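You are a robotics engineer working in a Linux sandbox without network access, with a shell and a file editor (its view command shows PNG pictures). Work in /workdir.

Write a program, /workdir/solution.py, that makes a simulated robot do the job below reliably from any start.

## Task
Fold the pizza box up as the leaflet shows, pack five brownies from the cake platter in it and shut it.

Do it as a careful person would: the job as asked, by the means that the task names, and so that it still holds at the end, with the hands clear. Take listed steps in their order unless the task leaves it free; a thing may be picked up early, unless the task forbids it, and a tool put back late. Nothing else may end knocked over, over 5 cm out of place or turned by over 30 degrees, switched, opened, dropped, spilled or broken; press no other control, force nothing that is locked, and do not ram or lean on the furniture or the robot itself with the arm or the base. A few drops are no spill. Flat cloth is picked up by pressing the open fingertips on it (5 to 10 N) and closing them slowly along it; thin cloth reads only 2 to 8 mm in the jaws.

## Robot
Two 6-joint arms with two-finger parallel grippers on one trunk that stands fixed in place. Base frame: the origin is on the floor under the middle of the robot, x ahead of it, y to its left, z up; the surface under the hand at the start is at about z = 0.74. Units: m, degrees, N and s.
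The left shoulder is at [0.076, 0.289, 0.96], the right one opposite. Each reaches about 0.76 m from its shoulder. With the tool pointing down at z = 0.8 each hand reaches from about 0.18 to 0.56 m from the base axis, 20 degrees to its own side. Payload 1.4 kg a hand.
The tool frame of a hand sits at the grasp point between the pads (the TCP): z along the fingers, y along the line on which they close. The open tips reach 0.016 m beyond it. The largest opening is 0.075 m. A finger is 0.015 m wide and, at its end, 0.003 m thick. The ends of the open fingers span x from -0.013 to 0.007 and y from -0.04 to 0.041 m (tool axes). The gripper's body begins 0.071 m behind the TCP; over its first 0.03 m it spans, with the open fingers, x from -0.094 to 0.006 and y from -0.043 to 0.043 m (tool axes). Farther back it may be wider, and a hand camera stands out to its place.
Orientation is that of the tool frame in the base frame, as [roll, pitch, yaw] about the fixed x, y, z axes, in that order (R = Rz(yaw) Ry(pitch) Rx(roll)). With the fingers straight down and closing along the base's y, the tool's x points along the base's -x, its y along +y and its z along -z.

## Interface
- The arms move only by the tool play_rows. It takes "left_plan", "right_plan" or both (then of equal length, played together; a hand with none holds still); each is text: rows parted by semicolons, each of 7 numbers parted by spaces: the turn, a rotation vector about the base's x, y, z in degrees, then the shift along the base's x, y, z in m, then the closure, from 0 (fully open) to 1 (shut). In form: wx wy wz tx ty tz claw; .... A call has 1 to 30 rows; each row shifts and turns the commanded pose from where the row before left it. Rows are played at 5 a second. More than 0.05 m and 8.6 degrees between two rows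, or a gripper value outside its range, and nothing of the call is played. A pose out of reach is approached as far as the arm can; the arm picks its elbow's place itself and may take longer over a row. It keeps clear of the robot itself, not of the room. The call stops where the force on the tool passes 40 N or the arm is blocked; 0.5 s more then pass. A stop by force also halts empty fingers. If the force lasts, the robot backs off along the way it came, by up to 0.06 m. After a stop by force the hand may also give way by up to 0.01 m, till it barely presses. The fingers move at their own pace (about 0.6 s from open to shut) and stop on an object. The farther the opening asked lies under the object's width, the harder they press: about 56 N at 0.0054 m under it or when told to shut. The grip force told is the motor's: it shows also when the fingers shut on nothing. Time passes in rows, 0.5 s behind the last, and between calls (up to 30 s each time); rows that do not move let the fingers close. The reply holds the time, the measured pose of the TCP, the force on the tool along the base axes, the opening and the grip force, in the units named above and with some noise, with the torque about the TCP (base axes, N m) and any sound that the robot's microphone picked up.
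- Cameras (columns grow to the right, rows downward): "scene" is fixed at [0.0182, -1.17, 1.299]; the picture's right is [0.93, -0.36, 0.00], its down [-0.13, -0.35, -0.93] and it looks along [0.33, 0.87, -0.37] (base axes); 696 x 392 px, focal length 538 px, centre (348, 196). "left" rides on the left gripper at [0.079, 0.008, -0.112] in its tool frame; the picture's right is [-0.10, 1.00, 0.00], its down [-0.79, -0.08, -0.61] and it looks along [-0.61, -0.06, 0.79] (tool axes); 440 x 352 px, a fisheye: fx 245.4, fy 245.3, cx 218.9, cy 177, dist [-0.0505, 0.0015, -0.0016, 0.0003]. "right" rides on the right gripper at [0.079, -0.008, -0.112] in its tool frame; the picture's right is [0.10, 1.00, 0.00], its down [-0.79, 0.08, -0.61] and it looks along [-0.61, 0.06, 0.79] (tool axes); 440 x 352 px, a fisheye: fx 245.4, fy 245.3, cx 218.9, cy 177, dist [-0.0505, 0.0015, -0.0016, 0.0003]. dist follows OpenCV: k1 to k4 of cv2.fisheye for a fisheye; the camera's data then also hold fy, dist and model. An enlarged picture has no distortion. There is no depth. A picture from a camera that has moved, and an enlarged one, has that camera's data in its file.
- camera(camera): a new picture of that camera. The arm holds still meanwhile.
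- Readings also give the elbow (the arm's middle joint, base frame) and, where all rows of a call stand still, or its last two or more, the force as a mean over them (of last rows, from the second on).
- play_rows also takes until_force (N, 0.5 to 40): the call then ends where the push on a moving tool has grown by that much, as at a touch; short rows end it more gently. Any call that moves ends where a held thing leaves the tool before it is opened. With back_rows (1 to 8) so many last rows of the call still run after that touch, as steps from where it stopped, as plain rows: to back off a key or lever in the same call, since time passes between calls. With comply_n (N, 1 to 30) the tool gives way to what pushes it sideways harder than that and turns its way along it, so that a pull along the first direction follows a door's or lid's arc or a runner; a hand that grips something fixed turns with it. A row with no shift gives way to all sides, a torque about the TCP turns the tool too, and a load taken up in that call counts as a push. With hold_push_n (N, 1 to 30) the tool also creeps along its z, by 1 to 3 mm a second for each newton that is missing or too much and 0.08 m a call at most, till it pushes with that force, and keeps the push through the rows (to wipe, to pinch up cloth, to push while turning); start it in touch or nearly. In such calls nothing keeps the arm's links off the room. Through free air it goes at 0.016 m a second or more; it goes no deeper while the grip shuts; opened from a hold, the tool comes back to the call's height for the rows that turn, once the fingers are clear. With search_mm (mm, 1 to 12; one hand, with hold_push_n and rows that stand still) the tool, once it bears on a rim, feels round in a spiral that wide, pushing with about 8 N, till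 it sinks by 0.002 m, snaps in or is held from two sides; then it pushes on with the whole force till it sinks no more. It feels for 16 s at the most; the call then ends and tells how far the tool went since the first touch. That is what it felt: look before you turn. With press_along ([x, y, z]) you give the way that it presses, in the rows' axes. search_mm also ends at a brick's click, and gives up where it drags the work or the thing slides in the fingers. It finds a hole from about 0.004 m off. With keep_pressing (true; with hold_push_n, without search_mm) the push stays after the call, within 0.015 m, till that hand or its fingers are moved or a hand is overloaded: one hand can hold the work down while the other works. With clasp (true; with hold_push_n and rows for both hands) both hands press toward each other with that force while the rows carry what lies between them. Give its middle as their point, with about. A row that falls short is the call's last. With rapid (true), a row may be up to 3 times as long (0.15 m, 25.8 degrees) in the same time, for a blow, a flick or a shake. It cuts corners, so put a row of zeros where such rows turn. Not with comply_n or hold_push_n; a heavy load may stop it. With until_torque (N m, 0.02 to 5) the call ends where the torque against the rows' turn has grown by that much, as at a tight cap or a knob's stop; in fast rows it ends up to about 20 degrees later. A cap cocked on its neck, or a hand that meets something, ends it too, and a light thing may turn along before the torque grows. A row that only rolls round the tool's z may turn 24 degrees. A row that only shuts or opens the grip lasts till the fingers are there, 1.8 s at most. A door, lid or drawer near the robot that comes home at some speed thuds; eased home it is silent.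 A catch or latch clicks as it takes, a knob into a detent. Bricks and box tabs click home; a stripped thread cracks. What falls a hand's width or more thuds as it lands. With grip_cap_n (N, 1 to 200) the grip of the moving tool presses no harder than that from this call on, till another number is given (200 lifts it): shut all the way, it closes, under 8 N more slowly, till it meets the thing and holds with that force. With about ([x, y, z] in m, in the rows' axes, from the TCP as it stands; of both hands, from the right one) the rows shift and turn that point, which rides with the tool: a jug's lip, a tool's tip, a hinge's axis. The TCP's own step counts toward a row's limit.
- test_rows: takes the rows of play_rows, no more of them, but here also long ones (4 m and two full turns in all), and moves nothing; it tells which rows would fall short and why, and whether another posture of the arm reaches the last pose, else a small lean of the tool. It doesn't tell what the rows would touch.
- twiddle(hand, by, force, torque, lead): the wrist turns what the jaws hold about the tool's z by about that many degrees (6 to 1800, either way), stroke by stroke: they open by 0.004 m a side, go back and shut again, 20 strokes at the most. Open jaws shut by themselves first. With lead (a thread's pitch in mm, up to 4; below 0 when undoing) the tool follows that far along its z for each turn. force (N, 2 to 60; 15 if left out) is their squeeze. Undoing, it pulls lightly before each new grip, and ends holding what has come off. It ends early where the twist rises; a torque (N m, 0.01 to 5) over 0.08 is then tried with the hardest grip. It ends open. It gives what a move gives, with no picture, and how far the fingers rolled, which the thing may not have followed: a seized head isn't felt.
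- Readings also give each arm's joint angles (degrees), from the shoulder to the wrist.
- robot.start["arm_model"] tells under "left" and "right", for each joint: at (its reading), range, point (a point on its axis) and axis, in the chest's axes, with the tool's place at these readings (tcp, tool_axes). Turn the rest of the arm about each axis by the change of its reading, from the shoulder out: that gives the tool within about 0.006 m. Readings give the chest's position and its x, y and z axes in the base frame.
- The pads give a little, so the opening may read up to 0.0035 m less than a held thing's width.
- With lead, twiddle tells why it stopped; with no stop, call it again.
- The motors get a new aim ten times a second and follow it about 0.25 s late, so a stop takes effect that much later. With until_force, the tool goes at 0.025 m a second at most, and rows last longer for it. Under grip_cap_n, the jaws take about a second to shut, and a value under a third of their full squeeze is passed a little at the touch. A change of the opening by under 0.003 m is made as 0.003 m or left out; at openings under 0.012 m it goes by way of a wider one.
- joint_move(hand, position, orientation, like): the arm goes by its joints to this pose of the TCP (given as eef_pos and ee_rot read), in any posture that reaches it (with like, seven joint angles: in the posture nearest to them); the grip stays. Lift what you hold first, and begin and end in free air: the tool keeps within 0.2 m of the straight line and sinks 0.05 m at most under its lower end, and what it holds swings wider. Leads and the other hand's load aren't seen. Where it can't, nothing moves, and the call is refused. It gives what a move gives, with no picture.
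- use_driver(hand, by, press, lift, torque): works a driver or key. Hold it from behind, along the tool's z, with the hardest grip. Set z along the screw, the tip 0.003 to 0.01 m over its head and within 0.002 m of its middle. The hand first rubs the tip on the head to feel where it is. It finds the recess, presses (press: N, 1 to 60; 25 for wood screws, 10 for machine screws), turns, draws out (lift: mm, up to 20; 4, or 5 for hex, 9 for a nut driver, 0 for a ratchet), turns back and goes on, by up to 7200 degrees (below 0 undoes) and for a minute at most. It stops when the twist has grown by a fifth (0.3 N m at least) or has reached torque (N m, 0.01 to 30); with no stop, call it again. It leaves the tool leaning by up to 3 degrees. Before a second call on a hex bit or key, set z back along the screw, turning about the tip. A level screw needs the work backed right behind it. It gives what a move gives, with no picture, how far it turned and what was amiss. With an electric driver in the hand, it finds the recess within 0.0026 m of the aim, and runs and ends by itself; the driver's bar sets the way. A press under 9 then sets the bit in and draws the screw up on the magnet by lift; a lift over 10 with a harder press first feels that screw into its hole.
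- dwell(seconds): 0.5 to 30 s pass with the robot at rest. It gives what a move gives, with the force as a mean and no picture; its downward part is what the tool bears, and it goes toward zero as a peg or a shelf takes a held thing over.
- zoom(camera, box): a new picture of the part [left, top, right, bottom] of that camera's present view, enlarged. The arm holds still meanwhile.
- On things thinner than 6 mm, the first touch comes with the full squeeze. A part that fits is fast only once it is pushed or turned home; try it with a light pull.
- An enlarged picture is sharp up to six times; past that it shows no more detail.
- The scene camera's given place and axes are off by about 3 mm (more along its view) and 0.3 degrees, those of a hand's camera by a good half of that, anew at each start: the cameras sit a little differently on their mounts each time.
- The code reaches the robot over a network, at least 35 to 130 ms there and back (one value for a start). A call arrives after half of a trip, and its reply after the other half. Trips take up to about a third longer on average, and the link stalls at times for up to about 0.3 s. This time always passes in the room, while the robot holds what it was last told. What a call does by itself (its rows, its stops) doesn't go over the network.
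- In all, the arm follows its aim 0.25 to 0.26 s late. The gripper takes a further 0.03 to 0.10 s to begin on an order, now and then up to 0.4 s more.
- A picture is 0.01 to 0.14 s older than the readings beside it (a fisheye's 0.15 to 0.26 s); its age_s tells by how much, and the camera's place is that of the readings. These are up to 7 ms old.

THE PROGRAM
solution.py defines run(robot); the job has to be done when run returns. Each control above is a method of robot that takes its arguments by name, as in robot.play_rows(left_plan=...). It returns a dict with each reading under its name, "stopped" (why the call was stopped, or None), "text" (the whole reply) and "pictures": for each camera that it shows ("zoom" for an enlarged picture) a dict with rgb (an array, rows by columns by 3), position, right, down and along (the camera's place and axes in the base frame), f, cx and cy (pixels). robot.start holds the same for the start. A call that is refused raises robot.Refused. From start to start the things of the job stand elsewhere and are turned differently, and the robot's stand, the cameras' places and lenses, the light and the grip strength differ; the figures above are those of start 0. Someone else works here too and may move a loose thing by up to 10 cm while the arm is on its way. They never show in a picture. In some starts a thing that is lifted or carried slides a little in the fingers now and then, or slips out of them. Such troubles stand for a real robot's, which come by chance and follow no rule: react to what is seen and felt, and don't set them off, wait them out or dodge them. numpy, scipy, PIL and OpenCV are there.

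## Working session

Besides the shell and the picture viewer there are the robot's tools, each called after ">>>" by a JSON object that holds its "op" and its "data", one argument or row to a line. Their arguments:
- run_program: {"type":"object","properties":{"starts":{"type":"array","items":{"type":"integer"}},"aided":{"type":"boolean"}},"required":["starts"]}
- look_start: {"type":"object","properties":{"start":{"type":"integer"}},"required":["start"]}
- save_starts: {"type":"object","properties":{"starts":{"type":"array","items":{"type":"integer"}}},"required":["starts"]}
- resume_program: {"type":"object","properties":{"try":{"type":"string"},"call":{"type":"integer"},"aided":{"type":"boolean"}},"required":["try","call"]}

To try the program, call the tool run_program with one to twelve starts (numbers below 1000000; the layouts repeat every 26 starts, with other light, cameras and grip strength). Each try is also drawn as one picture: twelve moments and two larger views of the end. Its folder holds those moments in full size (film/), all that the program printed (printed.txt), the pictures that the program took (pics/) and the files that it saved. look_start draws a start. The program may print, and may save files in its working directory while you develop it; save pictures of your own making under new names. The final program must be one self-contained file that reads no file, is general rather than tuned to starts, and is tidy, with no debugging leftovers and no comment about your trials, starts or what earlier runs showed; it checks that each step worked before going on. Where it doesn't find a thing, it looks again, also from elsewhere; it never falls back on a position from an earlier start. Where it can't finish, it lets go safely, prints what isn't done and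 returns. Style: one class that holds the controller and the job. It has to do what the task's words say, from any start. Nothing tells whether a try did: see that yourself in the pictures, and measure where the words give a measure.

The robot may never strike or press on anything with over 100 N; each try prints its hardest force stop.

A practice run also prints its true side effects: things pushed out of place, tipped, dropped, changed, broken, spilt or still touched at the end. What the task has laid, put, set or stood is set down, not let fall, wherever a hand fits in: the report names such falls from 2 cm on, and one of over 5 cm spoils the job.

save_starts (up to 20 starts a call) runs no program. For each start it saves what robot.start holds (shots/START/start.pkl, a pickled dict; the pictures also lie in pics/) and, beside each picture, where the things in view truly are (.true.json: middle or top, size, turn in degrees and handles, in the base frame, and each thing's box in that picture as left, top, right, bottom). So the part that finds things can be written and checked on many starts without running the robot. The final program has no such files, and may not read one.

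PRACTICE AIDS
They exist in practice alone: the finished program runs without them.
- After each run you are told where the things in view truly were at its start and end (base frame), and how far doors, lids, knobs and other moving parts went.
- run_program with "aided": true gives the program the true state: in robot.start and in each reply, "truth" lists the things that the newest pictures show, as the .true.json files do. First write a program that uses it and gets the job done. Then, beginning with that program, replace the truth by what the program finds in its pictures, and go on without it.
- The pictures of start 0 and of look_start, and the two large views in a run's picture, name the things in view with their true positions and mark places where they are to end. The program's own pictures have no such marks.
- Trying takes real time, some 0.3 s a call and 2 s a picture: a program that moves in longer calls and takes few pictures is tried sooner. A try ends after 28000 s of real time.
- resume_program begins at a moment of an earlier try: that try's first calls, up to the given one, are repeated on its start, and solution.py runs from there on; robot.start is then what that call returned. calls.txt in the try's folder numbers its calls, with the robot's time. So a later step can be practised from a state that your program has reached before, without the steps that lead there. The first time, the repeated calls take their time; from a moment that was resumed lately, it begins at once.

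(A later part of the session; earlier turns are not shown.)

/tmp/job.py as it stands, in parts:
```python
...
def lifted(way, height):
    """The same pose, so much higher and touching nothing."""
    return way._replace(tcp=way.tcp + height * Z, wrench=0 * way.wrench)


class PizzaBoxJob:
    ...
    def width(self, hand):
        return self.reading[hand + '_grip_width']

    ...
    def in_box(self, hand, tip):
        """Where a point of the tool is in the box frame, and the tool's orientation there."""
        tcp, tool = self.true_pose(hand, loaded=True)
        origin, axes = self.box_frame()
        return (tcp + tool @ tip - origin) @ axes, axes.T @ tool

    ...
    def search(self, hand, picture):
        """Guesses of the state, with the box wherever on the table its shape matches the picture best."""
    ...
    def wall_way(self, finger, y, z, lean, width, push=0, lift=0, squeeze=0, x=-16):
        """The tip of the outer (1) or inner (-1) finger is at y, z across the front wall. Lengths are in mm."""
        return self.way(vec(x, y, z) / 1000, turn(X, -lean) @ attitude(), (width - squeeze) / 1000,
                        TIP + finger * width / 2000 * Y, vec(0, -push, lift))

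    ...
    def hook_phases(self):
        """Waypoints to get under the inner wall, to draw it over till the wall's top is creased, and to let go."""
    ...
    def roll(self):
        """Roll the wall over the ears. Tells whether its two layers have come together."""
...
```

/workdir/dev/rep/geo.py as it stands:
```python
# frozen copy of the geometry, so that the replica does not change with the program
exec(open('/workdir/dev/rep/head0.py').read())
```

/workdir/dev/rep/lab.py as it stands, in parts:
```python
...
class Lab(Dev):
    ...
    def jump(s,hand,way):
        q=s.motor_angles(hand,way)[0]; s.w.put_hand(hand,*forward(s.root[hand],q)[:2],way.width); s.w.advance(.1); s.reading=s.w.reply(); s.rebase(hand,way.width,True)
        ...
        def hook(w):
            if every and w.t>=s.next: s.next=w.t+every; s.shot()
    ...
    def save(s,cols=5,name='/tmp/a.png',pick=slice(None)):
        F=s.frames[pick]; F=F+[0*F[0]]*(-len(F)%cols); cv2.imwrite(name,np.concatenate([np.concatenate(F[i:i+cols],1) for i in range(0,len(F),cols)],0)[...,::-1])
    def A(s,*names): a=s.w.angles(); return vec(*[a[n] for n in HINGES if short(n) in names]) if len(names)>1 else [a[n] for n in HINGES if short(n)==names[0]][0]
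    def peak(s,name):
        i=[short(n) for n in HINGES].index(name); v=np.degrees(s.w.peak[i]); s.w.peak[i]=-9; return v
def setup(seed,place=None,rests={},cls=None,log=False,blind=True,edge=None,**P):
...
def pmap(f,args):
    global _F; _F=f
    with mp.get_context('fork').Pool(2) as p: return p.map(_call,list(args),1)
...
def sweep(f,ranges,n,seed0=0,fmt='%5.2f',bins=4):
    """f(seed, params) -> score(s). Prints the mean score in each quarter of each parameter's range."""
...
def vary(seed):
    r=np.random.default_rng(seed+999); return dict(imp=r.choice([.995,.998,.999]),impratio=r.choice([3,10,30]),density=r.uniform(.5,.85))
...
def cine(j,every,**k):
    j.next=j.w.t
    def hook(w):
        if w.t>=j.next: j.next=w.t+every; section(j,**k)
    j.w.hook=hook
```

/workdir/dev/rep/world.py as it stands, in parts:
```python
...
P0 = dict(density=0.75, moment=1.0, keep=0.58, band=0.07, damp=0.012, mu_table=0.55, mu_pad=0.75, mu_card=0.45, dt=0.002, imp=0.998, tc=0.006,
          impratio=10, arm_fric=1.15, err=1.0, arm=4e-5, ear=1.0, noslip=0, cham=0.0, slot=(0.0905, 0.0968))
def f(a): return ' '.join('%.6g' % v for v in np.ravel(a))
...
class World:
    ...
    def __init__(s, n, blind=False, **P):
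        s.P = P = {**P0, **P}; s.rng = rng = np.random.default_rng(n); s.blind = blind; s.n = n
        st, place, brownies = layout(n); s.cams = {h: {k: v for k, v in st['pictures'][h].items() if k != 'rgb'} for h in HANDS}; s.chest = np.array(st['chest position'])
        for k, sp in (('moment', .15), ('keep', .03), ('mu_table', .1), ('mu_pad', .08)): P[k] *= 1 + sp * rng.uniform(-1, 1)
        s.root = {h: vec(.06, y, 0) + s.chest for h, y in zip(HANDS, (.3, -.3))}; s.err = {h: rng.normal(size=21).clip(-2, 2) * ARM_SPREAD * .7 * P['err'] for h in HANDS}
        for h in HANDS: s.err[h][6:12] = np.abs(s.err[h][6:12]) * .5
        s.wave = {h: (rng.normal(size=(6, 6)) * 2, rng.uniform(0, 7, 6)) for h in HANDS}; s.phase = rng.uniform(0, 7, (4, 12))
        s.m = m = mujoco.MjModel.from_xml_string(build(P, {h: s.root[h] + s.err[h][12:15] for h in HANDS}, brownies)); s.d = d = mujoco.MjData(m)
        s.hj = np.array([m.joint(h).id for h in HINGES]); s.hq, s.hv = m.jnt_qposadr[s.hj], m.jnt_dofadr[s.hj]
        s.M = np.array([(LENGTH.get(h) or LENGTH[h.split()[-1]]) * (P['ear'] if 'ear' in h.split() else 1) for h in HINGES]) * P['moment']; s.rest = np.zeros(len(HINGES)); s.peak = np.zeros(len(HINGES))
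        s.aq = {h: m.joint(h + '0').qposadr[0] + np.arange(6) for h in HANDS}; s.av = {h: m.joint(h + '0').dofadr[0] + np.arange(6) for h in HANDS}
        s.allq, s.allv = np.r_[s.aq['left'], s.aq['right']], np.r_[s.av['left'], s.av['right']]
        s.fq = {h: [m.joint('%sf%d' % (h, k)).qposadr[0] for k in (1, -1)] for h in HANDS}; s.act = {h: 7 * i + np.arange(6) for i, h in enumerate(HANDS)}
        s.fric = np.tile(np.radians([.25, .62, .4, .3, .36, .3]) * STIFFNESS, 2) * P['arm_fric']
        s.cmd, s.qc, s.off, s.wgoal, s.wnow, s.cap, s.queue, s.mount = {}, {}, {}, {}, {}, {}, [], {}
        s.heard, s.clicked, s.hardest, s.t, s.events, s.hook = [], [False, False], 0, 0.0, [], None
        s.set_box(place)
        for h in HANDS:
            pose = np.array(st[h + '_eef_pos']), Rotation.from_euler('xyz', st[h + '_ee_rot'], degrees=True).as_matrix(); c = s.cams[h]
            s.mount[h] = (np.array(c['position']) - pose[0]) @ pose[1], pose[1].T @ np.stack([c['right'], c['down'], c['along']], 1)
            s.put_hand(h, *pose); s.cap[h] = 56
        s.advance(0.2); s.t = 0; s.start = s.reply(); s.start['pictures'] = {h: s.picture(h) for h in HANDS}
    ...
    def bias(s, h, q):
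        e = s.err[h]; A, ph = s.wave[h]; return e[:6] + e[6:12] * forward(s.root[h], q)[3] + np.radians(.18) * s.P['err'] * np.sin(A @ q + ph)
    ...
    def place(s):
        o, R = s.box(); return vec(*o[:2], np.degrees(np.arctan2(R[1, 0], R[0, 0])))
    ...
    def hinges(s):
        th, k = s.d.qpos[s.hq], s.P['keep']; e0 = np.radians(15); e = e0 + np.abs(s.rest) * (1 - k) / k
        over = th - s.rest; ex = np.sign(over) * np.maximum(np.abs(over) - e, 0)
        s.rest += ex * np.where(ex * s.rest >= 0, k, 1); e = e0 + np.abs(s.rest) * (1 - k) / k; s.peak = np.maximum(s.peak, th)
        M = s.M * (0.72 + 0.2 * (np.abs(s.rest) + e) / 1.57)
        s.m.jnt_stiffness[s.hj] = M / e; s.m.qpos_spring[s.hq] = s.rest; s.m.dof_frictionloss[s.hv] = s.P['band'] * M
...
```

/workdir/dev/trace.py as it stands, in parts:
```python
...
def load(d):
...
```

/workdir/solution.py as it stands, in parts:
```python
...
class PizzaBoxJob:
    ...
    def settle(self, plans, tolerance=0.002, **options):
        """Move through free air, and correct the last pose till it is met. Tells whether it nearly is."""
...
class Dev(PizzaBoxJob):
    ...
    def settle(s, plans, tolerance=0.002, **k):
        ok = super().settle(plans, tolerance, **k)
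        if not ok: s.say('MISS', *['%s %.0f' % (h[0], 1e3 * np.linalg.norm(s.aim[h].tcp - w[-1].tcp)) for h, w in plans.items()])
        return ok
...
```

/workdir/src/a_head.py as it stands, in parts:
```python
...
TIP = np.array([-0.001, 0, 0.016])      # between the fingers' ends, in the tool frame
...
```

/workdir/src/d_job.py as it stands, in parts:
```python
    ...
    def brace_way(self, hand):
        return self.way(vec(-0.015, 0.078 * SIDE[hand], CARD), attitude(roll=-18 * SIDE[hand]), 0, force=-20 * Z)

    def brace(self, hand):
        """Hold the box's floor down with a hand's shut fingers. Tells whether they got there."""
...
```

View /tmp/a.png

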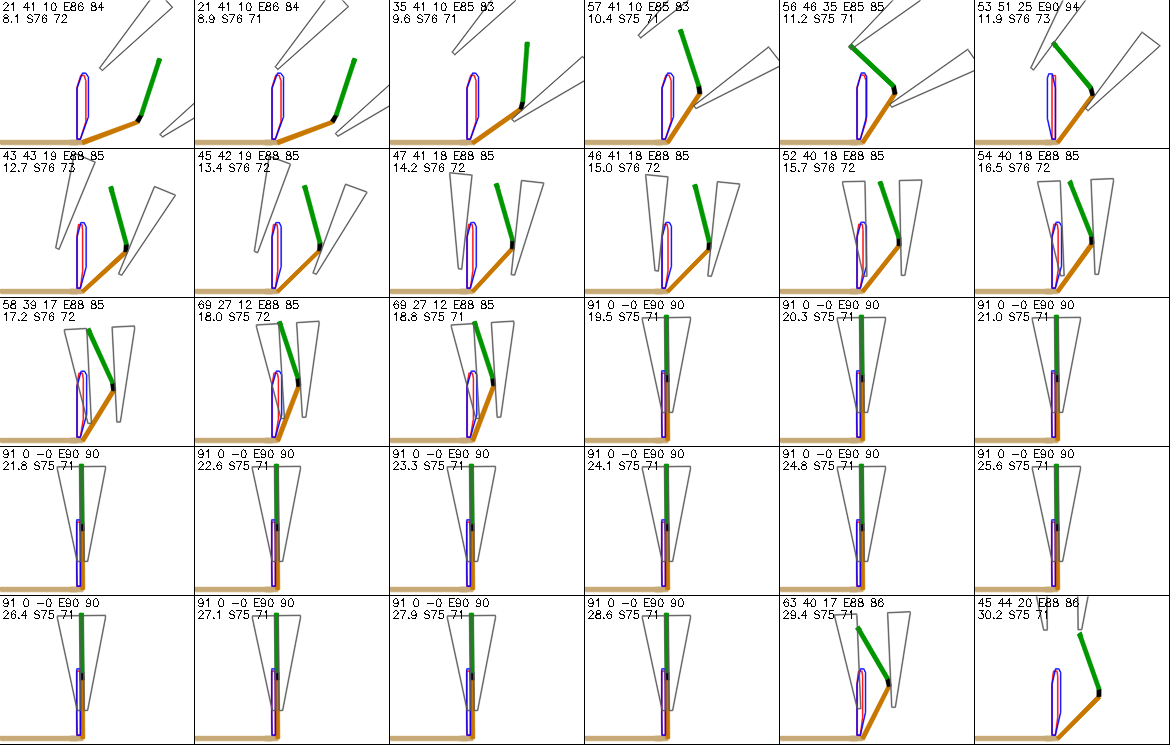

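```bash
cd /workdir; cat > /tmp/w3.py <<'E'
exec(open('/workdir/dev/rep/lab.py').read())
seed=int(sys.argv[1])
j=setup(seed,(.37,0,0),dict(fS=78,nS=74,fFE=70,nFE=70,fBE=88,nBE=88,FW=0,WT=14,IW=2),edge=.58)
j.jump('right',lifted(j.brace_way('right'),.02)); j.jump('left',j.hook_phases()[0][0]); j.brace('right'); cine(j,.45,y0=60,y1=230); t=j.w.t
print(j.hook(), len(j.frames)); j.save(6,pick=slice(8,32))
E
python3 /tmp/w3.py 3; for s in 0 4 6 8; do python3 dev/ev.py 054 $s 200 420 | grep -A1 "hook\|roll" | cut -c1-700 | head -5; done | cut -c1-600
```

```text
None 29
s13 m15 l [0 -70] [-45 0 0] : hook280 IW=11 WT=29 FW=49; 281 IW=12 WT=88 FW=48 nS=81; 282 IW=2 WT=43 FW=22; 
s13 m16 l [0 -70] [-45 0 0] : roll289 WT=71 IW=10 FW=84 nFE=99 fFE=104 nS=82; 290 WT=88 IW=13 FW=86 nFE=102 fFE=110 nS=90; 291 IW=15; 292 WT=84 IW=22 nFE=99 fFE=108; 293 WT=81 IW=26 nFE=94 fFE=107 nS=89; 294 WT=77 IW=34 nFE=89 fFE=105 nS=87; 295 WT=69 IW=48 FW=87 fFE=103; recov297 IW=55 WT=67 fFE=99 nS=86; 300 WT=83 fFE=89 nS=89; roll301 IW=60 WT=86 FW=88; 302 IW=74 WT=88 FW=89; 303 IW=89 WT=78; 304 IW=93 WT=76; 305 IW=96 WT=74 FW=90; 306 IW=54 WT=51 FW=52 nFE=81 nS=82 fFE=80; 
s13 m17 l [0 -70] [-45 0 0] : 312 IW=56 WT=40 FW=80 nFE=91 fFE=97 nS=80; 313 IW=64 WT=38 FW=89 nFE=103 fFE=109 nS=84; 314 IW=71 WT=35 FW=91 nFE=105 fFE=111 nS=86; 315 FW=88 IW=84 WT=72 nFE=89 fFE=89 nS=89; 316 IW=78; 317 IW=80; 318 IW=91 FW=89 WT=78; 319 IW=110 FW=90 WT=70; 320 IW=60 WT=49 FW=52 nFE=81 nS=82 fFE=81; 
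--
s14 m15 l [-30 -50] [0 0 0] : roll355 IW=56 WT=42 FW=77 nFE=87 nS=81 fFE=96; 356 IW=67 WT=37 FW=84 nFE=95 nS=83 fFE=105; 357 FW=88 IW=94 WT=66 nFE=90 fFE=90 nS=89; 358 FW=87 IW=81; 359 IW=84 nS=88; 360 IW=98 WT=73 FW=89; 361 B415,42,1 IW=110 WT=70 FW=90; 362 IW=62 WT=49 nS=83 FW=53 nFE=82 fFE=82; 
s10 m16 l [-30 -85] [0 0 0] : hook252 IW=11 WT=31 FW=50; 253 IW=13 WT=84 FW=52 nS=78; 254 IW=2 WT=41 FW=24; 
s14 m17 l [-30 -85] [0 0 0] : arran256 fS=79; MISSl6 roll261 B419,54,0; 
s14 m17 l [-30 -85] [0 0 0] : MISSl6 267 nS=77; 
s14 m18 l [-30 -85] [0 0 0] : 273 IW=11 WT=71 FW=79 nFE=98 fFE=98 nS=79; 274 IW=14 WT=78 FW=84 nFE=108 fFE=107 nS=85; 275 IW=19 WT=89 FW=80 nFE=103 fFE=103 nS=92; 276 IW=30 WT=82; 277 IW=37 WT=77 nFE=101 fFE=101; 278 IW=46 WT=71 FW=82 nFE=100 fFE=100; 279 IW=51 WT=69 nFE=98 fFE=98; recov281 WT=67 IW=76 FW=86 nFE=89 fFE=89 nS=89; roll282 WT=71; 283 WT=77 IW=90 FW=90 nFE=90 fFE=91; 284 WT=71 IW=109 fFE=90; 285 WT=70; let_g286 IW=61 WT=47 FW=51 nFE=80 fFE=80 nS=81; 
s4 m4 l -0.016 : park287 fS=81; lock293 IW=65 WT=45 FW=60 nFE=92 fFE=92; 294 B418,54,0 IW=72 WT=48 FW=66 nFE=96 fFE=97 nS=91 fS=92; 295 B417,58,1 IW=61 FW=51 nFE=80 fFE=80 nS=81 fS=81; 
```

View /tmp/a.png

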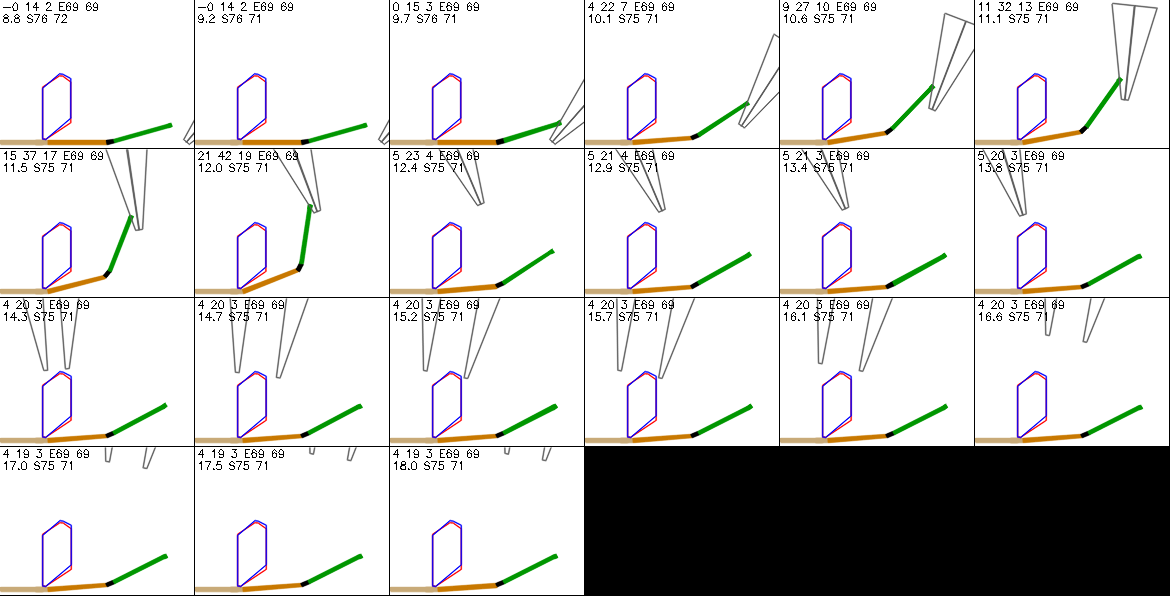

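```bash
cd /workdir; sed -i 's/M = s.M \* (0.72 + 0.2 \* (np.abs(s.rest) + e) \/ 1.57)/M = s.M * (0.85 + s.P["hard"] * ((np.abs(s.rest) + e) \/ 1.57 - .6))/; s/cham=0.0, slot/cham=0.0, hard=0.02, slot/' dev/rep/world.py; grep -n "LENGTH =" dev/rep/world.py | cut -c1-300
cat > /tmp/w3.py <<'E'
exec(open('/workdir/dev/rep/lab.py').read())
def f(seed,hard):
    j=setup(seed,(.37,0,0),dict(fS=80,nS=78,fFE=80,nFE=80,fBE=88,nBE=88,FW=0,WT=14,IW=2),edge=.58,hard=hard)
    j.jump('right',lifted(j.brace_way('right'),.02)); j.jump('left',j.hook_phases()[0][0]); j.brace('right'); out=[]
    mv=j.move
    def move(*a,**k):
        r=mv(*a,**k)
        if sys._getframe(1).f_code.co_name in('hook','roll'): out.append('%.0f/%.0f/%.0f'%tuple(j.A('FW','WT','IW'))+' e%.0f'%max(j.A('fFE','nFE')))
        return r
    j.move=move; j.hook(); out.append('rest %.0f/%.0f/%.0f'%tuple(j.A('FW','WT','IW'))); j.roll(); out.append('end %.0f/%.0f/%.0f'%tuple(j.A('FW','WT','IW')))
    return '%.2f '%hard+'; '.join(out)
print('\n'.join(pmap(f,[(s,h) for h in (0,.05) for s in range(5)])))
E
python3 /tmp/w3.py; for s in 0 1 4 6 7 8 9 13 20 24; do python3 dev/ev.py 054 $s 150 520 | grep -o "hook[0-9].*" | cut -c1-140; done
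```

```text
5:LENGTH = {'front wall': .196, 'wall top': .188, 'inner wall': .188, 'back wall': .194, 'lid': .187, 'flap': .176, 'side': .198, 'ear': .047, 'wing': .18}
0.00 6/15/2 e79; 6/14/2 e79; rest 6/14/2; 6/14/2 e79; 6/14/2 e79; 6/14/2 e79; 6/14/2 e79; 6/14/2 e78; 6/14/2 e78; 6/14/2 e78; end 6/14/2
0.00 8/15/2 e79; 8/15/2 e79; rest 8/14/2; 8/14/2 e79; 8/14/2 e79; 8/14/2 e78; 8/14/2 e78; 8/14/2 e78; 8/14/2 e78; 8/14/2 e78; 8/14/2 e78; end 8/14/2
0.00 32/59/17 e79; 9/26/2 e79; rest 9/25/2; 9/25/2 e79; 9/25/2 e79; 9/25/2 e79; 9/25/2 e79; 9/25/2 e79; 9/25/2 e78; 9/25/2 e78; 9/25/2 e78; end 9/25/2
0.00 3/19/2 e79; 2/18/2 e79; rest 2/18/2; 2/17/2 e79; 2/17/2 e79; 2/17/2 e79; 2/17/2 e79; 2/17/2 e79; 2/17/2 e79; 2/17/2 e78; 2/17/2 e78; end 2/17/2
0.00 3/15/2 e79; 3/14/2 e79; rest 3/14/2; 3/14/2 e79; 3/14/2 e79; 3/14/2 e78; 3/14/2 e78; 3/14/2 e78; 3/14/2 e78; 3/14/2 e78; 3/14/2 e78; end 3/14/2
0.05 9/15/2 e79; 8/14/2 e79; rest 8/14/2; 8/14/2 e79; 8/14/2 e79; 8/14/2 e79; 8/14/2 e78; 8/14/2 e78; 8/14/2 e78; 8/14/2 e78; end 8/14/2
0.05 8/15/2 e79; 8/14/2 e79; rest 8/14/2; 8/14/2 e79; 8/14/2 e78; 8/14/2 e78; 8/14/2 e78; 8/14/2 e78; 8/14/2 e78; 8/14/2 e78; 8/14/2 e78; end 8/14/2
0.05 33/58/18 e79; 10/25/2 e79; rest 9/25/2; 9/24/2 e79; 9/24/2 e79; 9/24/2 e79; 9/24/2 e79; 9/24/2 e79; 9/24/2 e78; 9/24/2 e78; 9/24/2 e78; end 9/24/2
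0.05 3/21/2 e79; 3/19/2 e79; rest 2/19/2; 2/19/2 e79; 2/19/2 e79; 2/19/2 e79; 2/19/2 e79; 2/19/2 e79; 2/19/2 e78; 2/19/2 e78; 2/19/2 e78; end 2/19/2
0.05 6/15/2 e79; 6/14/2 e79; rest 6/14/2; 6/14/2 e79; 5/14/2 e78; 5/14/2 e78; 6/14/2 e78; 6/14/2 e78; 6/14/2 e78; 6/14/2 e78; 6/14/2 e78; end 6/14/2
hook280 IW=11 WT=29 FW=49; 281 IW=12 WT=88 FW=48 nS=81; 282 IW=2 WT=43 FW=22; 
hook252 IW=11 WT=31 FW=50; 253 IW=13 WT=84 FW=52 nS=78; 254 IW=2 WT=41 FW=24; 
hook325 B435,47,-2 IW=13 WT=40 FW=46 nFE=78 nS=80; 326 IW=11 WT=84 FW=56 nFE=82 fFE=95 nS=78; 327 IW=2 WT=43 FW=25 fS=66 nFE=76; 
hook278 IW=12 WT=35 FW=45; 279 WT=87 FW=49 nFE=84 fFE=90; 280 IW=1 WT=44 FW=22 nFE=81 fFE=81; 
hook416 IW=11 WT=25 FW=48; 417 IW=12 WT=85; 418 IW=2 WT=42 FW=22; 
hook347 IW=10 WT=30 FW=51 fFE=71; 348 IW=12 WT=73 FW=58 fFE=81; 349 IW=1 WT=36 FW=26 fFE=76; 
```

```bash
cd /workdir; sed -i "s/(P\['ear'\] if 'ear' in h.split() else 1) for h/(P['ear'] if 'ear' in h.split() else P['fw'] if h == 'front wall' else 1) for h/; s/hard=0.02, slot/hard=0.02, fw=1.0, slot/" dev/rep/world.py
cat > /tmp/w3.py <<'E'
exec(open('/workdir/dev/rep/lab.py').read())
def f(seed,K):
    j=setup(seed,(.37,0,0),dict(fS=80,nS=78,fFE=80,nFE=80,fBE=88,nBE=88,FW=0,WT=14,IW=2),edge=.58,**K)
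    j.jump('right',lifted(j.brace_way('right'),.02)); j.jump('left',lifted(j.hook_phases()[0][1],.01)); j.brace('right'); out=[]
    above,rise,over,away=j.hook_phases()
    j.settle({'left':above[1:]},.002); j.move({'left':rise},step=.012); out+=list(j.A('FW','WT','IW')); j.move({'left':over},step=.012,still=2); out+=list(j.A('FW','WT'))
    return out
sweep(f,dict(mu_pad=(.6,1.4),moment=(.5,1.2),fw=(.6,1.1),impratio=[3,10,30]),120,fmt='%3.0f')
E
python3 /tmp/w3.py; grep -h "hook" runs/054_start0/log.txt | cut -c1-170 | head -6; grep -n "def hook_phases" -A8 runs/054_start0/solution.py | cut -c1-200
```

```text
n 120 of 120 mean  32  37  12  33  63 92s
mu_pad   (0.6,1.4)           27  29  36  35 |  34  32  41  42 |  11  11  14  14 |  30  31  37  38 |  51  60  68  74
moment   (0.5,1.2)           26  33  38  31 |  42  40  37  28 |  11  14  14  10 |  26  37  40  33 |  55  69  73  57
fw       (0.6,1.1)           40  36  31  18 |  37  37  42  31 |  14  13  13   8 |  46  40  30  17 |  72  67  65  46
impratio [3,10,30]           28  36  32 |  35  37  40 |  11  13  13 |  31  38  31 |  56  71  63
#277 t488 hook:1208  |l -11,218,8 w0.0 g43 F-0,-0,0 
#278 t489 hook:1208  |l -10,219,7 w0.0 g43 F-0,0,0 
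#279 t490 hook:1208  |l -6,221,10 w0.0 g44 F-0,0,-2 
#280 t495 hook:1208 IW=11 WT=29 FW=49 |l -7,143,92 w0.0 g43 F-1,4,3 
#281 t497 hook:1209 IW=12 WT=88 FW=48 nS=81 |l -7,114,64 w33.8 g0 F1,1,2 
#282 t499 hook:1210 IW=2 WT=43 FW=22 |l -4,176,123 w29.5 g0 F-1,-1,-1 
1173:    def hook_phases(self):
1174-        """Waypoints to get under the inner wall, to draw it over till the wall's top is creased, and to let go."""
1175-        at = partial(self.wall_way, -1, x=-8)
1176-        return [[at(222, 60, 40, 0), at(220, 10, 40, 0)],
1177-                [at(218, 3, 40, 0), at(218, 3, 40, 0, 0, -2), at(217, 3, 40, 0, 0, -2), at(214, 3, 40, 0, 1, -1), at(201, 5, 40, 0, 2.5),
1178-                 at(197, 30, 20, 0, 2.5), at(186, 54, -5, 0, 2, -0.5), at(161, 75, -20, 0, 1.6, -1), at(132, 82, -24, 0, 1.3, -1)],
1179-                [at(112, 78, -24, 0, 1.2, -1.3), at(101, 74, -15, 0, 1.2, -1.8), at(94, 68, 5, 30, 1.1, -2.2), at(93, 66, 10, 34, 1.1, -2.2)],
1180-                [at(104, 82, 10, 30), at(135, 105, 10, 30), at(160, 125, 10, 30)]]
1181-
```

```bash
cd /workdir; cat > dev/wl.py <<'E'
# wl.py RUN [starts]: the wall's angles through hook/roll/lock
import re,sys,glob
for d in sorted(glob.glob('/workdir/runs/%s_start*'%sys.argv[1])):
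    if sys.argv[2:] and d.split('start')[1] not in sys.argv[2:]: continue
    A={};out=[];last=None;prev=''
    for l in open(d+'/log.txt'):
        m=re.match(r'#(\d+) t\d+ (\w+):\d+(.*)',l)
        if not m: continue
        A.update({k:int(v) for k,v in re.findall(r'(\w+)=(-?\d+)',m.group(3))}); f=m.group(2)
        if f in('roll','lock','hook','squeeze','seat') or f=='recover' and last in('roll','lock'):
            if f!=last and f!='recover': out.append('\n %s#%s S%d,%d'%(f,m.group(1),A.get('fS',0),A.get('nS',0)))
            w=re.search(r' w([\d.]+)',l); s='%d/%d/%d e%d,%d'%tuple(A.get(k,0) for k in('FW','WT','IW','fFE','nFE'))+(' w'+w.group(1) if w and float(w.group(1))<14 and f=='roll' else '')+' click'*('lick' in l)+' STOP'*('passed its' in l)+' OOR'*('out of reach' in l)
            if s!=prev: out.append(s+';')
            prev=s
            if f!='recover': last=f
        else: last=None
    if out: print(d[-11:],' '.join(out))
E
python3 dev/wl.py 054 | sed 's/ e/e/g' | cut -c1-420 | head -50
```

```text
/054_start0 
 hook#277 S78,82 0/10/0e79,79; 49/29/11e79,79; 48/88/12e79,79; 22/43/2e79,79; 
 roll#286 S78,81 84/71/10e104,99; 86/88/13e110,102; 86/88/15e110,102; 86/84/22e108,99; 86/81/26e107,94; 86/77/34e105,89; 87/69/48e103,89; 87/67/55e99,89; 87/83/55e89,89; 88/86/60e89,89; 89/88/74e89,89; 89/78/89e89,89; 89/76/93e89,89; 90/74/96e89,89 w13.7; 52/51/54e80,81; 
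 roll#309 S78,82 80/40/56e97,91; 89/38/64e109,103; 91/35/71e111,105; 88/72/84e89,89; 88/72/78e89,89; 88/72/80e89,89; 89/78/91e89,89; 90/70/110e89,89 w8.3; 52/49/60e81,81; 
 lock#325 S82,82 63/47/64e96,96; 63/52/68e94,94; 52/49/60e82,81; 
 lock#333 S82,82 63/47/65e98,97; 63/51/69e95,94; 52/49/60e82,81; 
 lock#341 S82,82 64/48/64e98,98; 64/49/71e96,96; 52/49/60e82,81; 
 roll#352 S82,82 77/42/56e96,87; 84/37/67e105,95; 88/66/94e90,90; 87/66/81e90,90; 87/66/84e90,90; 89/73/98e90,90; 90/70/110e90,90 w8.6; 53/49/62e82,82; 
 lock#367 S82,83 61/47/65e94,94; 62/50/70e94,94; 52/49/62e82,82; 
 lock#375 S83,83 
 lock#381 S83,83 61/51/69e92,91; 61/51/69e91,90; 52/49/62e82,82; 
 roll#404 S82,83 73/44/57e86,86; 73/46/57e86,86; 73/47/57e86,86; 71/49/57e86,86; 71/51/57e86,86; 70/53/56e86,86; 70/54/54e86,86; 61/66/52e88,88; 62/61/58e88,88; 62/59/60e89,90 w0.0; 62/59/60e89,89 w0.0; 52/49/61e82,82; 
 roll#423 S82,82 77/41/58e96,87; 82/39/69e102,92; 88/65/92e90,90; 86/62/80e90,90; 88/65/84e90,90; 89/69/99e90,90; 90/70/110e90,90 w8.6; 53/48/62e82,82; 
 lock#438 S82,83 61/48/64e94,94; 63/51/69e94,94; 52/49/62e82,82; 
 lock#446 S83,83 60/47/64e93,92; 64/48/72e96,95; 52/48/62e82,82; 
 lock#454 S83,83 62/47/66e96,96; 62/51/69e94,93; 52/49/62e82,82; 
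 roll#470 S83,83 79/42/62e97,89; 84/48/83e89,89; 86/54/85e89,89; 88/64/87e89,89; 88/71/97e89,89; 90/69/111e89,89 w8.3; 53/48/63e82,82; 
 lock#483 S83,83 62/51/69e92,91; 62/51/69e91,90; 52/49/63e82,82; 
 lock#490 S83,83 
 lock#496 S83,83 52/48/63e82,82;
054_start13 
 hook#413 S74,82 0/8/0e80,84; 48/25/11e80,84; 48/85/12e80,84; 22/42/2e80,84; 
 roll#422 S74,82 77/73/10e102,89; 84/75/13e116,100; 84/87/14e123,101; 84/87/14e122,101; 84/87/14e121,101; 84/87/16e121,100; 85/86/16e121,98; 85/86/16e119,98; 86/86/16e119,98; 86/86/16e117,98; 86/86/16e116,98; 49/51/5e80,84; 
 roll#441 S74,82 56/55/5e80,84; 56/58/5e80,84; 91/68/12e121,104; 91/80/16e128,103; 91/80/16e127,103; 91/80/16e126,103; 91/80/17e124,94; 91/80/17e121,94; 91/80/17e120,94; 91/80/18e118,94; 91/80/18e117,94; 66/57/8e81,85; 
 roll#459 S74,82 56/56/8e80,85; 86/66/14e112,97; 89/79/18e125,101; 89/79/18e126,102; 89/79/18e125,102; 89/79/18e124,102; 89/79/18e123,101; 90/79/18e123,99; 90/82/14e119,99; 89/82/7e111,97 w0.0; 52/51/7e80,84; 
 roll#476 S74,82 56/54/7e80,84; 77/67/12e99,87; 89/70/17e122,104; 89/80/18e126,104; 89/80/18e125,103; 89/80/19e125,103; 89/80/19e124,103; 89/79/21e122,101; 89/79/21e122,100; 91/81/16e120,98; 91/81/8e111,98 w0.0; 52/51/8e80,84; 
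 roll#494 S74,82 55/51/8e80,84; 90/63/16e116,97; 91/76/20e125,97; 91/76/21e125,97; 91/76/21e124,97; 91/76/21e122,97; 91/76/22e121,97; 91/75/25e121,96; 91/35/83e109,100; 91/-2/136e96,91 w12.8; 91/18/136e90,91 w9.2; 52/24/79e80,84;
054_start20 
 hook#305 S72,71 0/4/-1e76,80; 
 hook#344 S72,71 0/12/-1e64,80; 51/30/10e71,80; 58/73/12e81,80; 26/36/1e76,80; 
 roll#353 S68,71 41/43/2e76,80; 44/41/2e76,80; 49/39/-2e76,80; 49/39/-1e76,80; 49/40/-1e76,80; 46/24/-2e76,80; 
 roll#364 S38,71 29/35/1e76,80; 
 roll#370 S38,71 38/31/0e76,80; 38/34/0e76,80; 46/36/0e76,80; 55/36/0e76,80; 62/32/-2e76,80; 84/16/-3e87,87 w4.4; 47/33/0e76,80; 
 roll#384 S38,69 41/36/0e76,80; 54/36/0e76,80; 47/37/0e76,80; 50/34/0e76,80; 58/30/-3e76,80; 58/32/-3e76,80; 51/19/-3e76,80; 
 roll#396 S37,68 37/36/0e76,80; 48/42/2e76,80; 49/45/3e76,80; 55/38/-1e76,80; 58/36/-1e76,80; 87/8/-7e88,88 w4.0; 87/8/-7e88,88 w3.8; 68/28/1e76,80;
/054_start4 
 hook#249 S80,81 0/12/0e79,78; 50/31/11e79,78; 52/84/13e79,78; 24/41/2e79,78; 
 roll#258 S79,78 
 roll#264 S79,78 
 roll#270 S79,77 79/71/11e98,98; 84/78/14e107,108; 80/89/19e103,103; 80/82/30e103,103; 80/77/37e101,101; 82/71/46e100,100; 82/69/51e98,98; 86/67/76e89,89; 86/71/76e89,89; 90/77/90e91,90; 90/71/109e90,90 w8.4; 90/70/109e90,90; 
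 lock#290 S81,81 51/47/61e80,80; 60/45/65e92,92; 66/48/72e97,96; 51/48/61e80,80; 
 lock#300 S81,81 26/49/61e77,78; 0/56/77e77,78; 14/48/61e77,78; 
 lock#313 S80,81 14/49/65e77,78; 3/56/75e77,78; 15/48/61e77,78; 
 roll#328 S80,81 35/40/54e79,78; 39/42/54e79,78; 39/43/45e79,78; 63/30/20e81,81; 79/14/9e86,86 w6.7; 38/34/31e79,78; 
 lock#347 S76,76 
 lock#353 S76,76 1/34/31e79,78; 16/34/31e79,78; 
 lock#361 S76,76 16/34/31e79,76; 12/34/31e79,59; 15/34/31e79,61; 
 roll#374 S76,79 27/65/49e71,78; 1/50/49e71,78; 11/54/49e71,78; 14/68/54e71,78; 13/43/43e71,78; 16/41/41e71,78; 16/45/41e71,78; 14/51/34e71,78 w2.5; 27/41/34e71,78; 
 roll#392 S79,76 80/41/49e101,98; 93/34/58e120,117; 93/34/60e120,117; 93/34/61e120,117; 93/36/61e120,117; 92/36/61e120,117; 92/38/63e120,117; 90/30/76e117,114; 87/68/83e89,89; 89/75/95e89,89; 90/70/110e89,89 w8.4; 90/70/109e89,89; 
 lock#410 S79,81 52/42/62e80,80; 63/50/70e96,95; 63/50/70e94,94; 52/42/62e80,80; 
```

```bash
cd /workdir; cat >> dev/rep/lab.py <<'E'
def fresh(f,args):
    """Each call in a new fork, so that prepared worlds stay as they are."""
    global _F; _F=f
    with mp.get_context('fork').Pool(2,maxtasksperchild=1) as p: return p.map(_call,list(args),1)
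def evolve(f,x,sigma,worlds,gens,pairs=24,rate=.5,name='/tmp/evo',fmt=lambda x:x.round(1).tolist()):
    """f(world, x) -> (score, extras...). Antithetic search; sigma 0 keeps an entry fixed."""
    r=np.random.default_rng(int(time.time())); x=np.array(x,float); sigma=np.array(sigma,float); v=0*x; t=time.time()
    for g in range(gens):
        if os.path.exists(name+'.stop'): break
        E=r.normal(size=(pairs,)+x.shape); W=r.permutation(np.arange(max(pairs,worlds))%worlds)[:pairs]
        R=fresh(f,[(w,x+k*sigma*e) for w,e in zip(W,E) for k in (1,-1)]); n=max(len(a) for a in R if not isinstance(a,str)); R=np.array([[0]*n if isinstance(a,str) else a for a in R],float)
        d=R[0::2,0]-R[1::2,0]; d=np.clip(d/(np.abs(d).mean()+.05),-2.5,2.5); v=.4*v+rate*np.tensordot(d,E,1)/pairs; x=x+sigma*v
        print(g,'%.0fs'%(time.time()-t),R.mean(0).round(2),flush=True); np.save(name+'.npy',x)
    return x
E
cat > /tmp/w4.py <<'E'
exec(open('/workdir/dev/rep/lab.py').read())
def prepare(seed,S=None,E=None):
    r=np.random.default_rng(seed); u=r.uniform; E=E or u(58,84)
    j=setup(seed,(.37+u(-.015,.015),u(-.03,.03),u(-3,3)),dict(fS=S or u(71,85),nS=S or u(71,85),fFE=E+u(-4,4),nFE=E+u(-4,4),fBE=88,nBE=88,FW=0,WT=u(10,18),IW=2),edge=.58,
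            mu_card=u(.35,.6),mu_pad=u(.75,1.1),fw=u(.62,.85),moment=u(.8,1.15),band=u(.06,.12),**vary(seed))
    j.jump('right',lifted(j.brace_way('right'),.02)); j.jump('left',lifted(j.hook_phases()[0][1],.01)); j.brace('right')
    above,rise,over,away=j.hook_phases()
    j.settle({'left':above[1:]},.002); j.move({'left':rise},step=.012); j.move({'left':over[:2]},step=.012); j.E=E
    return j
X0=np.array([[95,68,10,50,1.1,-2.2],[95,66,28,64,1.1,-2.5],[95,66,46,56,1,-3],[83,57,29,45,1,-7],[75,44,8,42,0,-8],[73,30,0,33,0,-6],[81,22,-4,24,-1,-3],[91,22,-8,16,-4,-2],[93,12,-8,14,-7,-20],[14,0,0,0,0,0]],float)
def roll(j,x):
    at=partial(j.wall_way,-1,x=-8); W=[at(*np.r_[w[:3],np.clip(w[3],0,75),w[4:]]) for w in x[:9]]; j.peak('fFE'); j.peak('nFE'); t=j.w.t; p0=j.w.place(); cap=x[9,0]
    ok=j.move({'left':W[:5]},step=.008,still=2) and j.move({'left':W[5:7]},step=.008,still=1); mid=j.A('FW','WT','IW')
    ok=ok and j.move({'left':[W[7]._replace(width=W[7].width-.012)]},step=.008,still=3,grip_cap_n=max(cap,8)) and j.move({'left':[W[8]._replace(width=0)]},step=.006,still=3)
    a=j.A('FW','WT','IW'); w=j.width('left'); j.move({'left':[at(85,18,-4,27)]},still=2,grip_cap_n=200); b=j.A('FW','WT','IW'); ear=max(j.peak('fFE'),j.peak('nFE'))
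    held=b[0]>85 and b[1]+b[2]>170; tot=min(a[0],90)+a[1]+a[2]; moved=np.abs(j.w.place()-p0)@[100,100,.2]
    score=held+.5*(b[1]>80)*held+np.clip((tot-150)/120,0,1)*2+(tot>262)*np.clip((a[1]-68)/12,0,1)-np.clip(ear-98,0,30)/30-(not ok)-.3*max(moved-.5,0)
    return score,held,sum(j.w.clicked),tot,a[1],ear,ok,w*1e3,j.w.t-t
if __name__=='__main__':
    for seed in range(40):
        j=prepare(seed,S=76,E=70); a=j.A('FW','WT','IW')
        if a[0]>40 and a[1]>45: break
    print(seed,a); cine(j,.4,y0=40,y1=180,z1=100,k=1.4); print(roll(j,X0)); print(len(j.frames)); j.save(6,pick=slice(0,30))
E
python3 /tmp/w4.py
```

```text
0 [40.5 69.3 19. ]
(np.float64(-1.511496327407546), np.False_, 0, np.float64(179.31022035554724), np.float64(81.59197342979994), np.float64(137.5487852130592), False, 0.0, 14.0799999999997)
34
```

View /tmp/a.png

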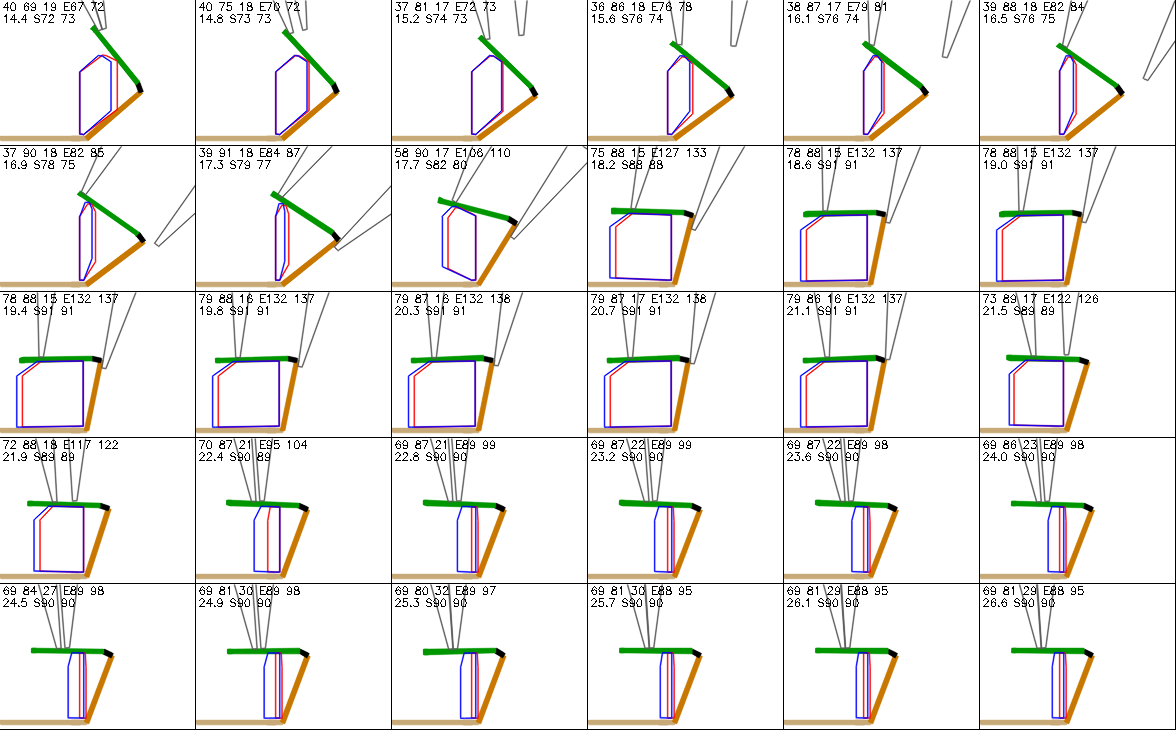

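```bash
cd /workdir; python3 - <<'E'
s=open('/tmp/w4.py').read()
a=s.index('X0='); b=s.index('def roll')
s=s[:a]+'''X0=np.array([[98,72,10,50,1.1,-2],[94,77,38,66,1,-2],[78,78,45,52,2.5,-1],[71,56,18,45,1,-7],[70,43,4,42,0,-10],[72,30,0,33,0,-6],[81,22,-4,24,-1,-3],[91,22,-8,16,-4,-2],[93,12,-8,14,-7,-20],[14,0,0,0,0,0]],float)
'''+s[b:]
s=s.replace("if a[0]>40 and a[1]>45: break","if a[0]>44 and a[1]>45: break").replace("range(40)","range(int(sys.argv[1]),99)").replace("print(roll(j,X0))","print(np.round(roll(j,X0 if len(sys.argv)<3 else np.load(sys.argv[2])),1))").replace("cine(j,.4","cine(j,.5").replace("slice(0,30)","slice(0,24)")
open('/tmp/w4.py','w').write(s)
E
python3 /tmp/w4.py 1
```

```text
1 [53.4 62.7 19.4]
[ -0.7   0.    0.  125.2  66.9 118.5   1.    0.   14.7]
29
```

View /tmp/a.png

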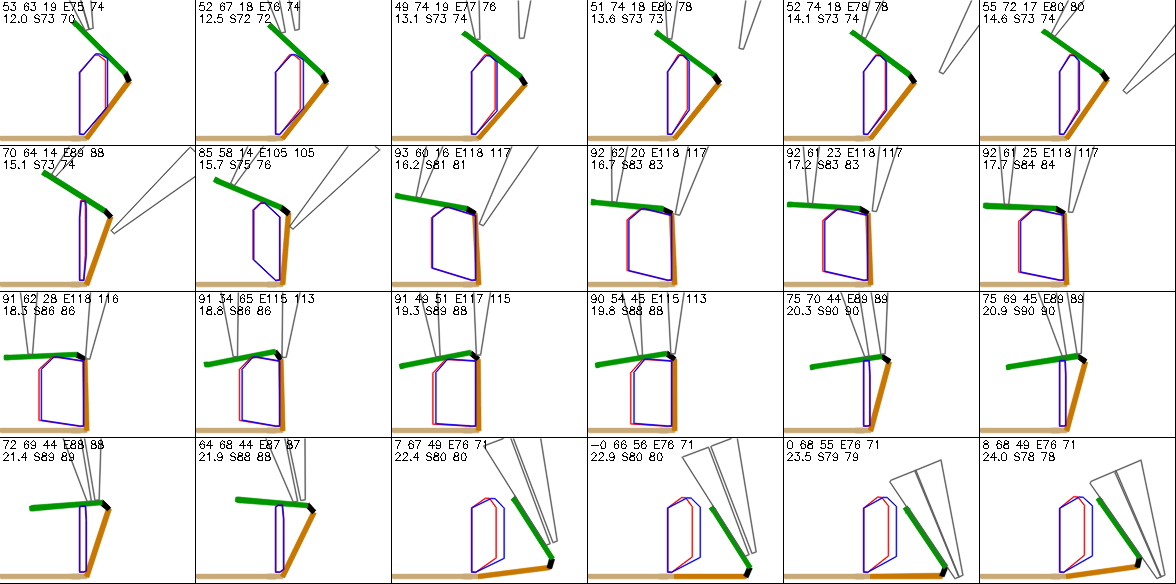

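```bash
cd /workdir; python3 - <<'E'
s=open('/tmp/w4.py').read()
a=s.index('X0='); b=s.index("if __name__")
s=s[:a]+'''X0=np.array([[98,72,10,50,1.1,-2],[94,77,38,66,1,-2],[84,78,45,56,2,-1],[77,58,26,50,1,-6],[76,52,22,50,0,-12],[68,45,17,47,0,-12],[70,32,6,38,0,-6],[81,22,-3,25,-1,-3],[91,22,-8,16,-4,-2],[93,12,-8,14,-7,-20],[14,.12,6,44,0,0]],float)
def roll(j,x):
    j.peak('fFE'); j.peak('nFE'); t=j.w.t; p0=j.w.place(); cap,gain,more,low=x[10,:4]; bias=[0]; ok=[True]
    def at(w,extra=0): return j.wall_way(-1,w[0],w[1],w[2],np.clip(w[3],0,75),w[4]+bias[0],w[5]-extra,x=-8)
    def tip(): return 1000*j.in_box('left',TIP-j.width('left')/2*Y)[0]
    def steer(*W,extra=0):
        ok[0]&=j.move({'left':[at(w,extra) for w in W]},step=.008,still=1); bias[0]=np.clip(bias[0]+gain*(tip()[1]-W[-1][0]),-3,3)
    steer(x[0],x[1]); steer(x[2]); steer(x[3]); n=0
    for n in range(4):
        steer(x[4],extra=n*more/2); steer(x[5],extra=min(n,2)*more)
        if tip()[2]<low: break
    steer(x[6]); steer(x[7]); ok=ok[0]
    w=at(x[8]); ok=ok and j.move({'left':[w._replace(width=max(w.width-.012,0))]},step=.008,still=3,grip_cap_n=max(cap,8)) and j.move({'left':[at(x[9])._replace(width=0)]},step=.006,still=3)
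    a=j.A('FW','WT','IW'); w=j.width('left'); j.move({'left':[j.wall_way(-1,85,18,-4,27,x=-8)]},still=2,grip_cap_n=200); b=j.A('FW','WT','IW'); ear=max(j.peak('fFE'),j.peak('nFE'))
    held=b[0]>85 and b[1]+b[2]>170; tot=min(a[0],90)+a[1]+a[2]; moved=np.abs(j.w.place()-p0)@[100,100,.2]
    score=held+.5*(b[1]>80)*held+np.clip((tot-150)/120,0,1)*2+(tot>262)*np.clip((a[1]-68)/12,0,1)-np.clip(ear-100,0,30)/60-(not ok)-.3*max(moved-.5,0)-.1*n
    return score,held,sum(j.w.clicked),tot,a[1],ear,ok,n,w*1e3,j.w.t-t
'''+s[b:]
s=s.replace("cine(j,.5","cine(j,.6").replace("slice(0,24)","slice(4,28)")
open('/tmp/w4.py','w').write(s)
E
python3 /tmp/w4.py 1
```

```text
1 [53.4 62.7 19.4]
[  2.5   0.    0.  270.4  80.1 112.    1.    3.   13.1  29.3]
48
```

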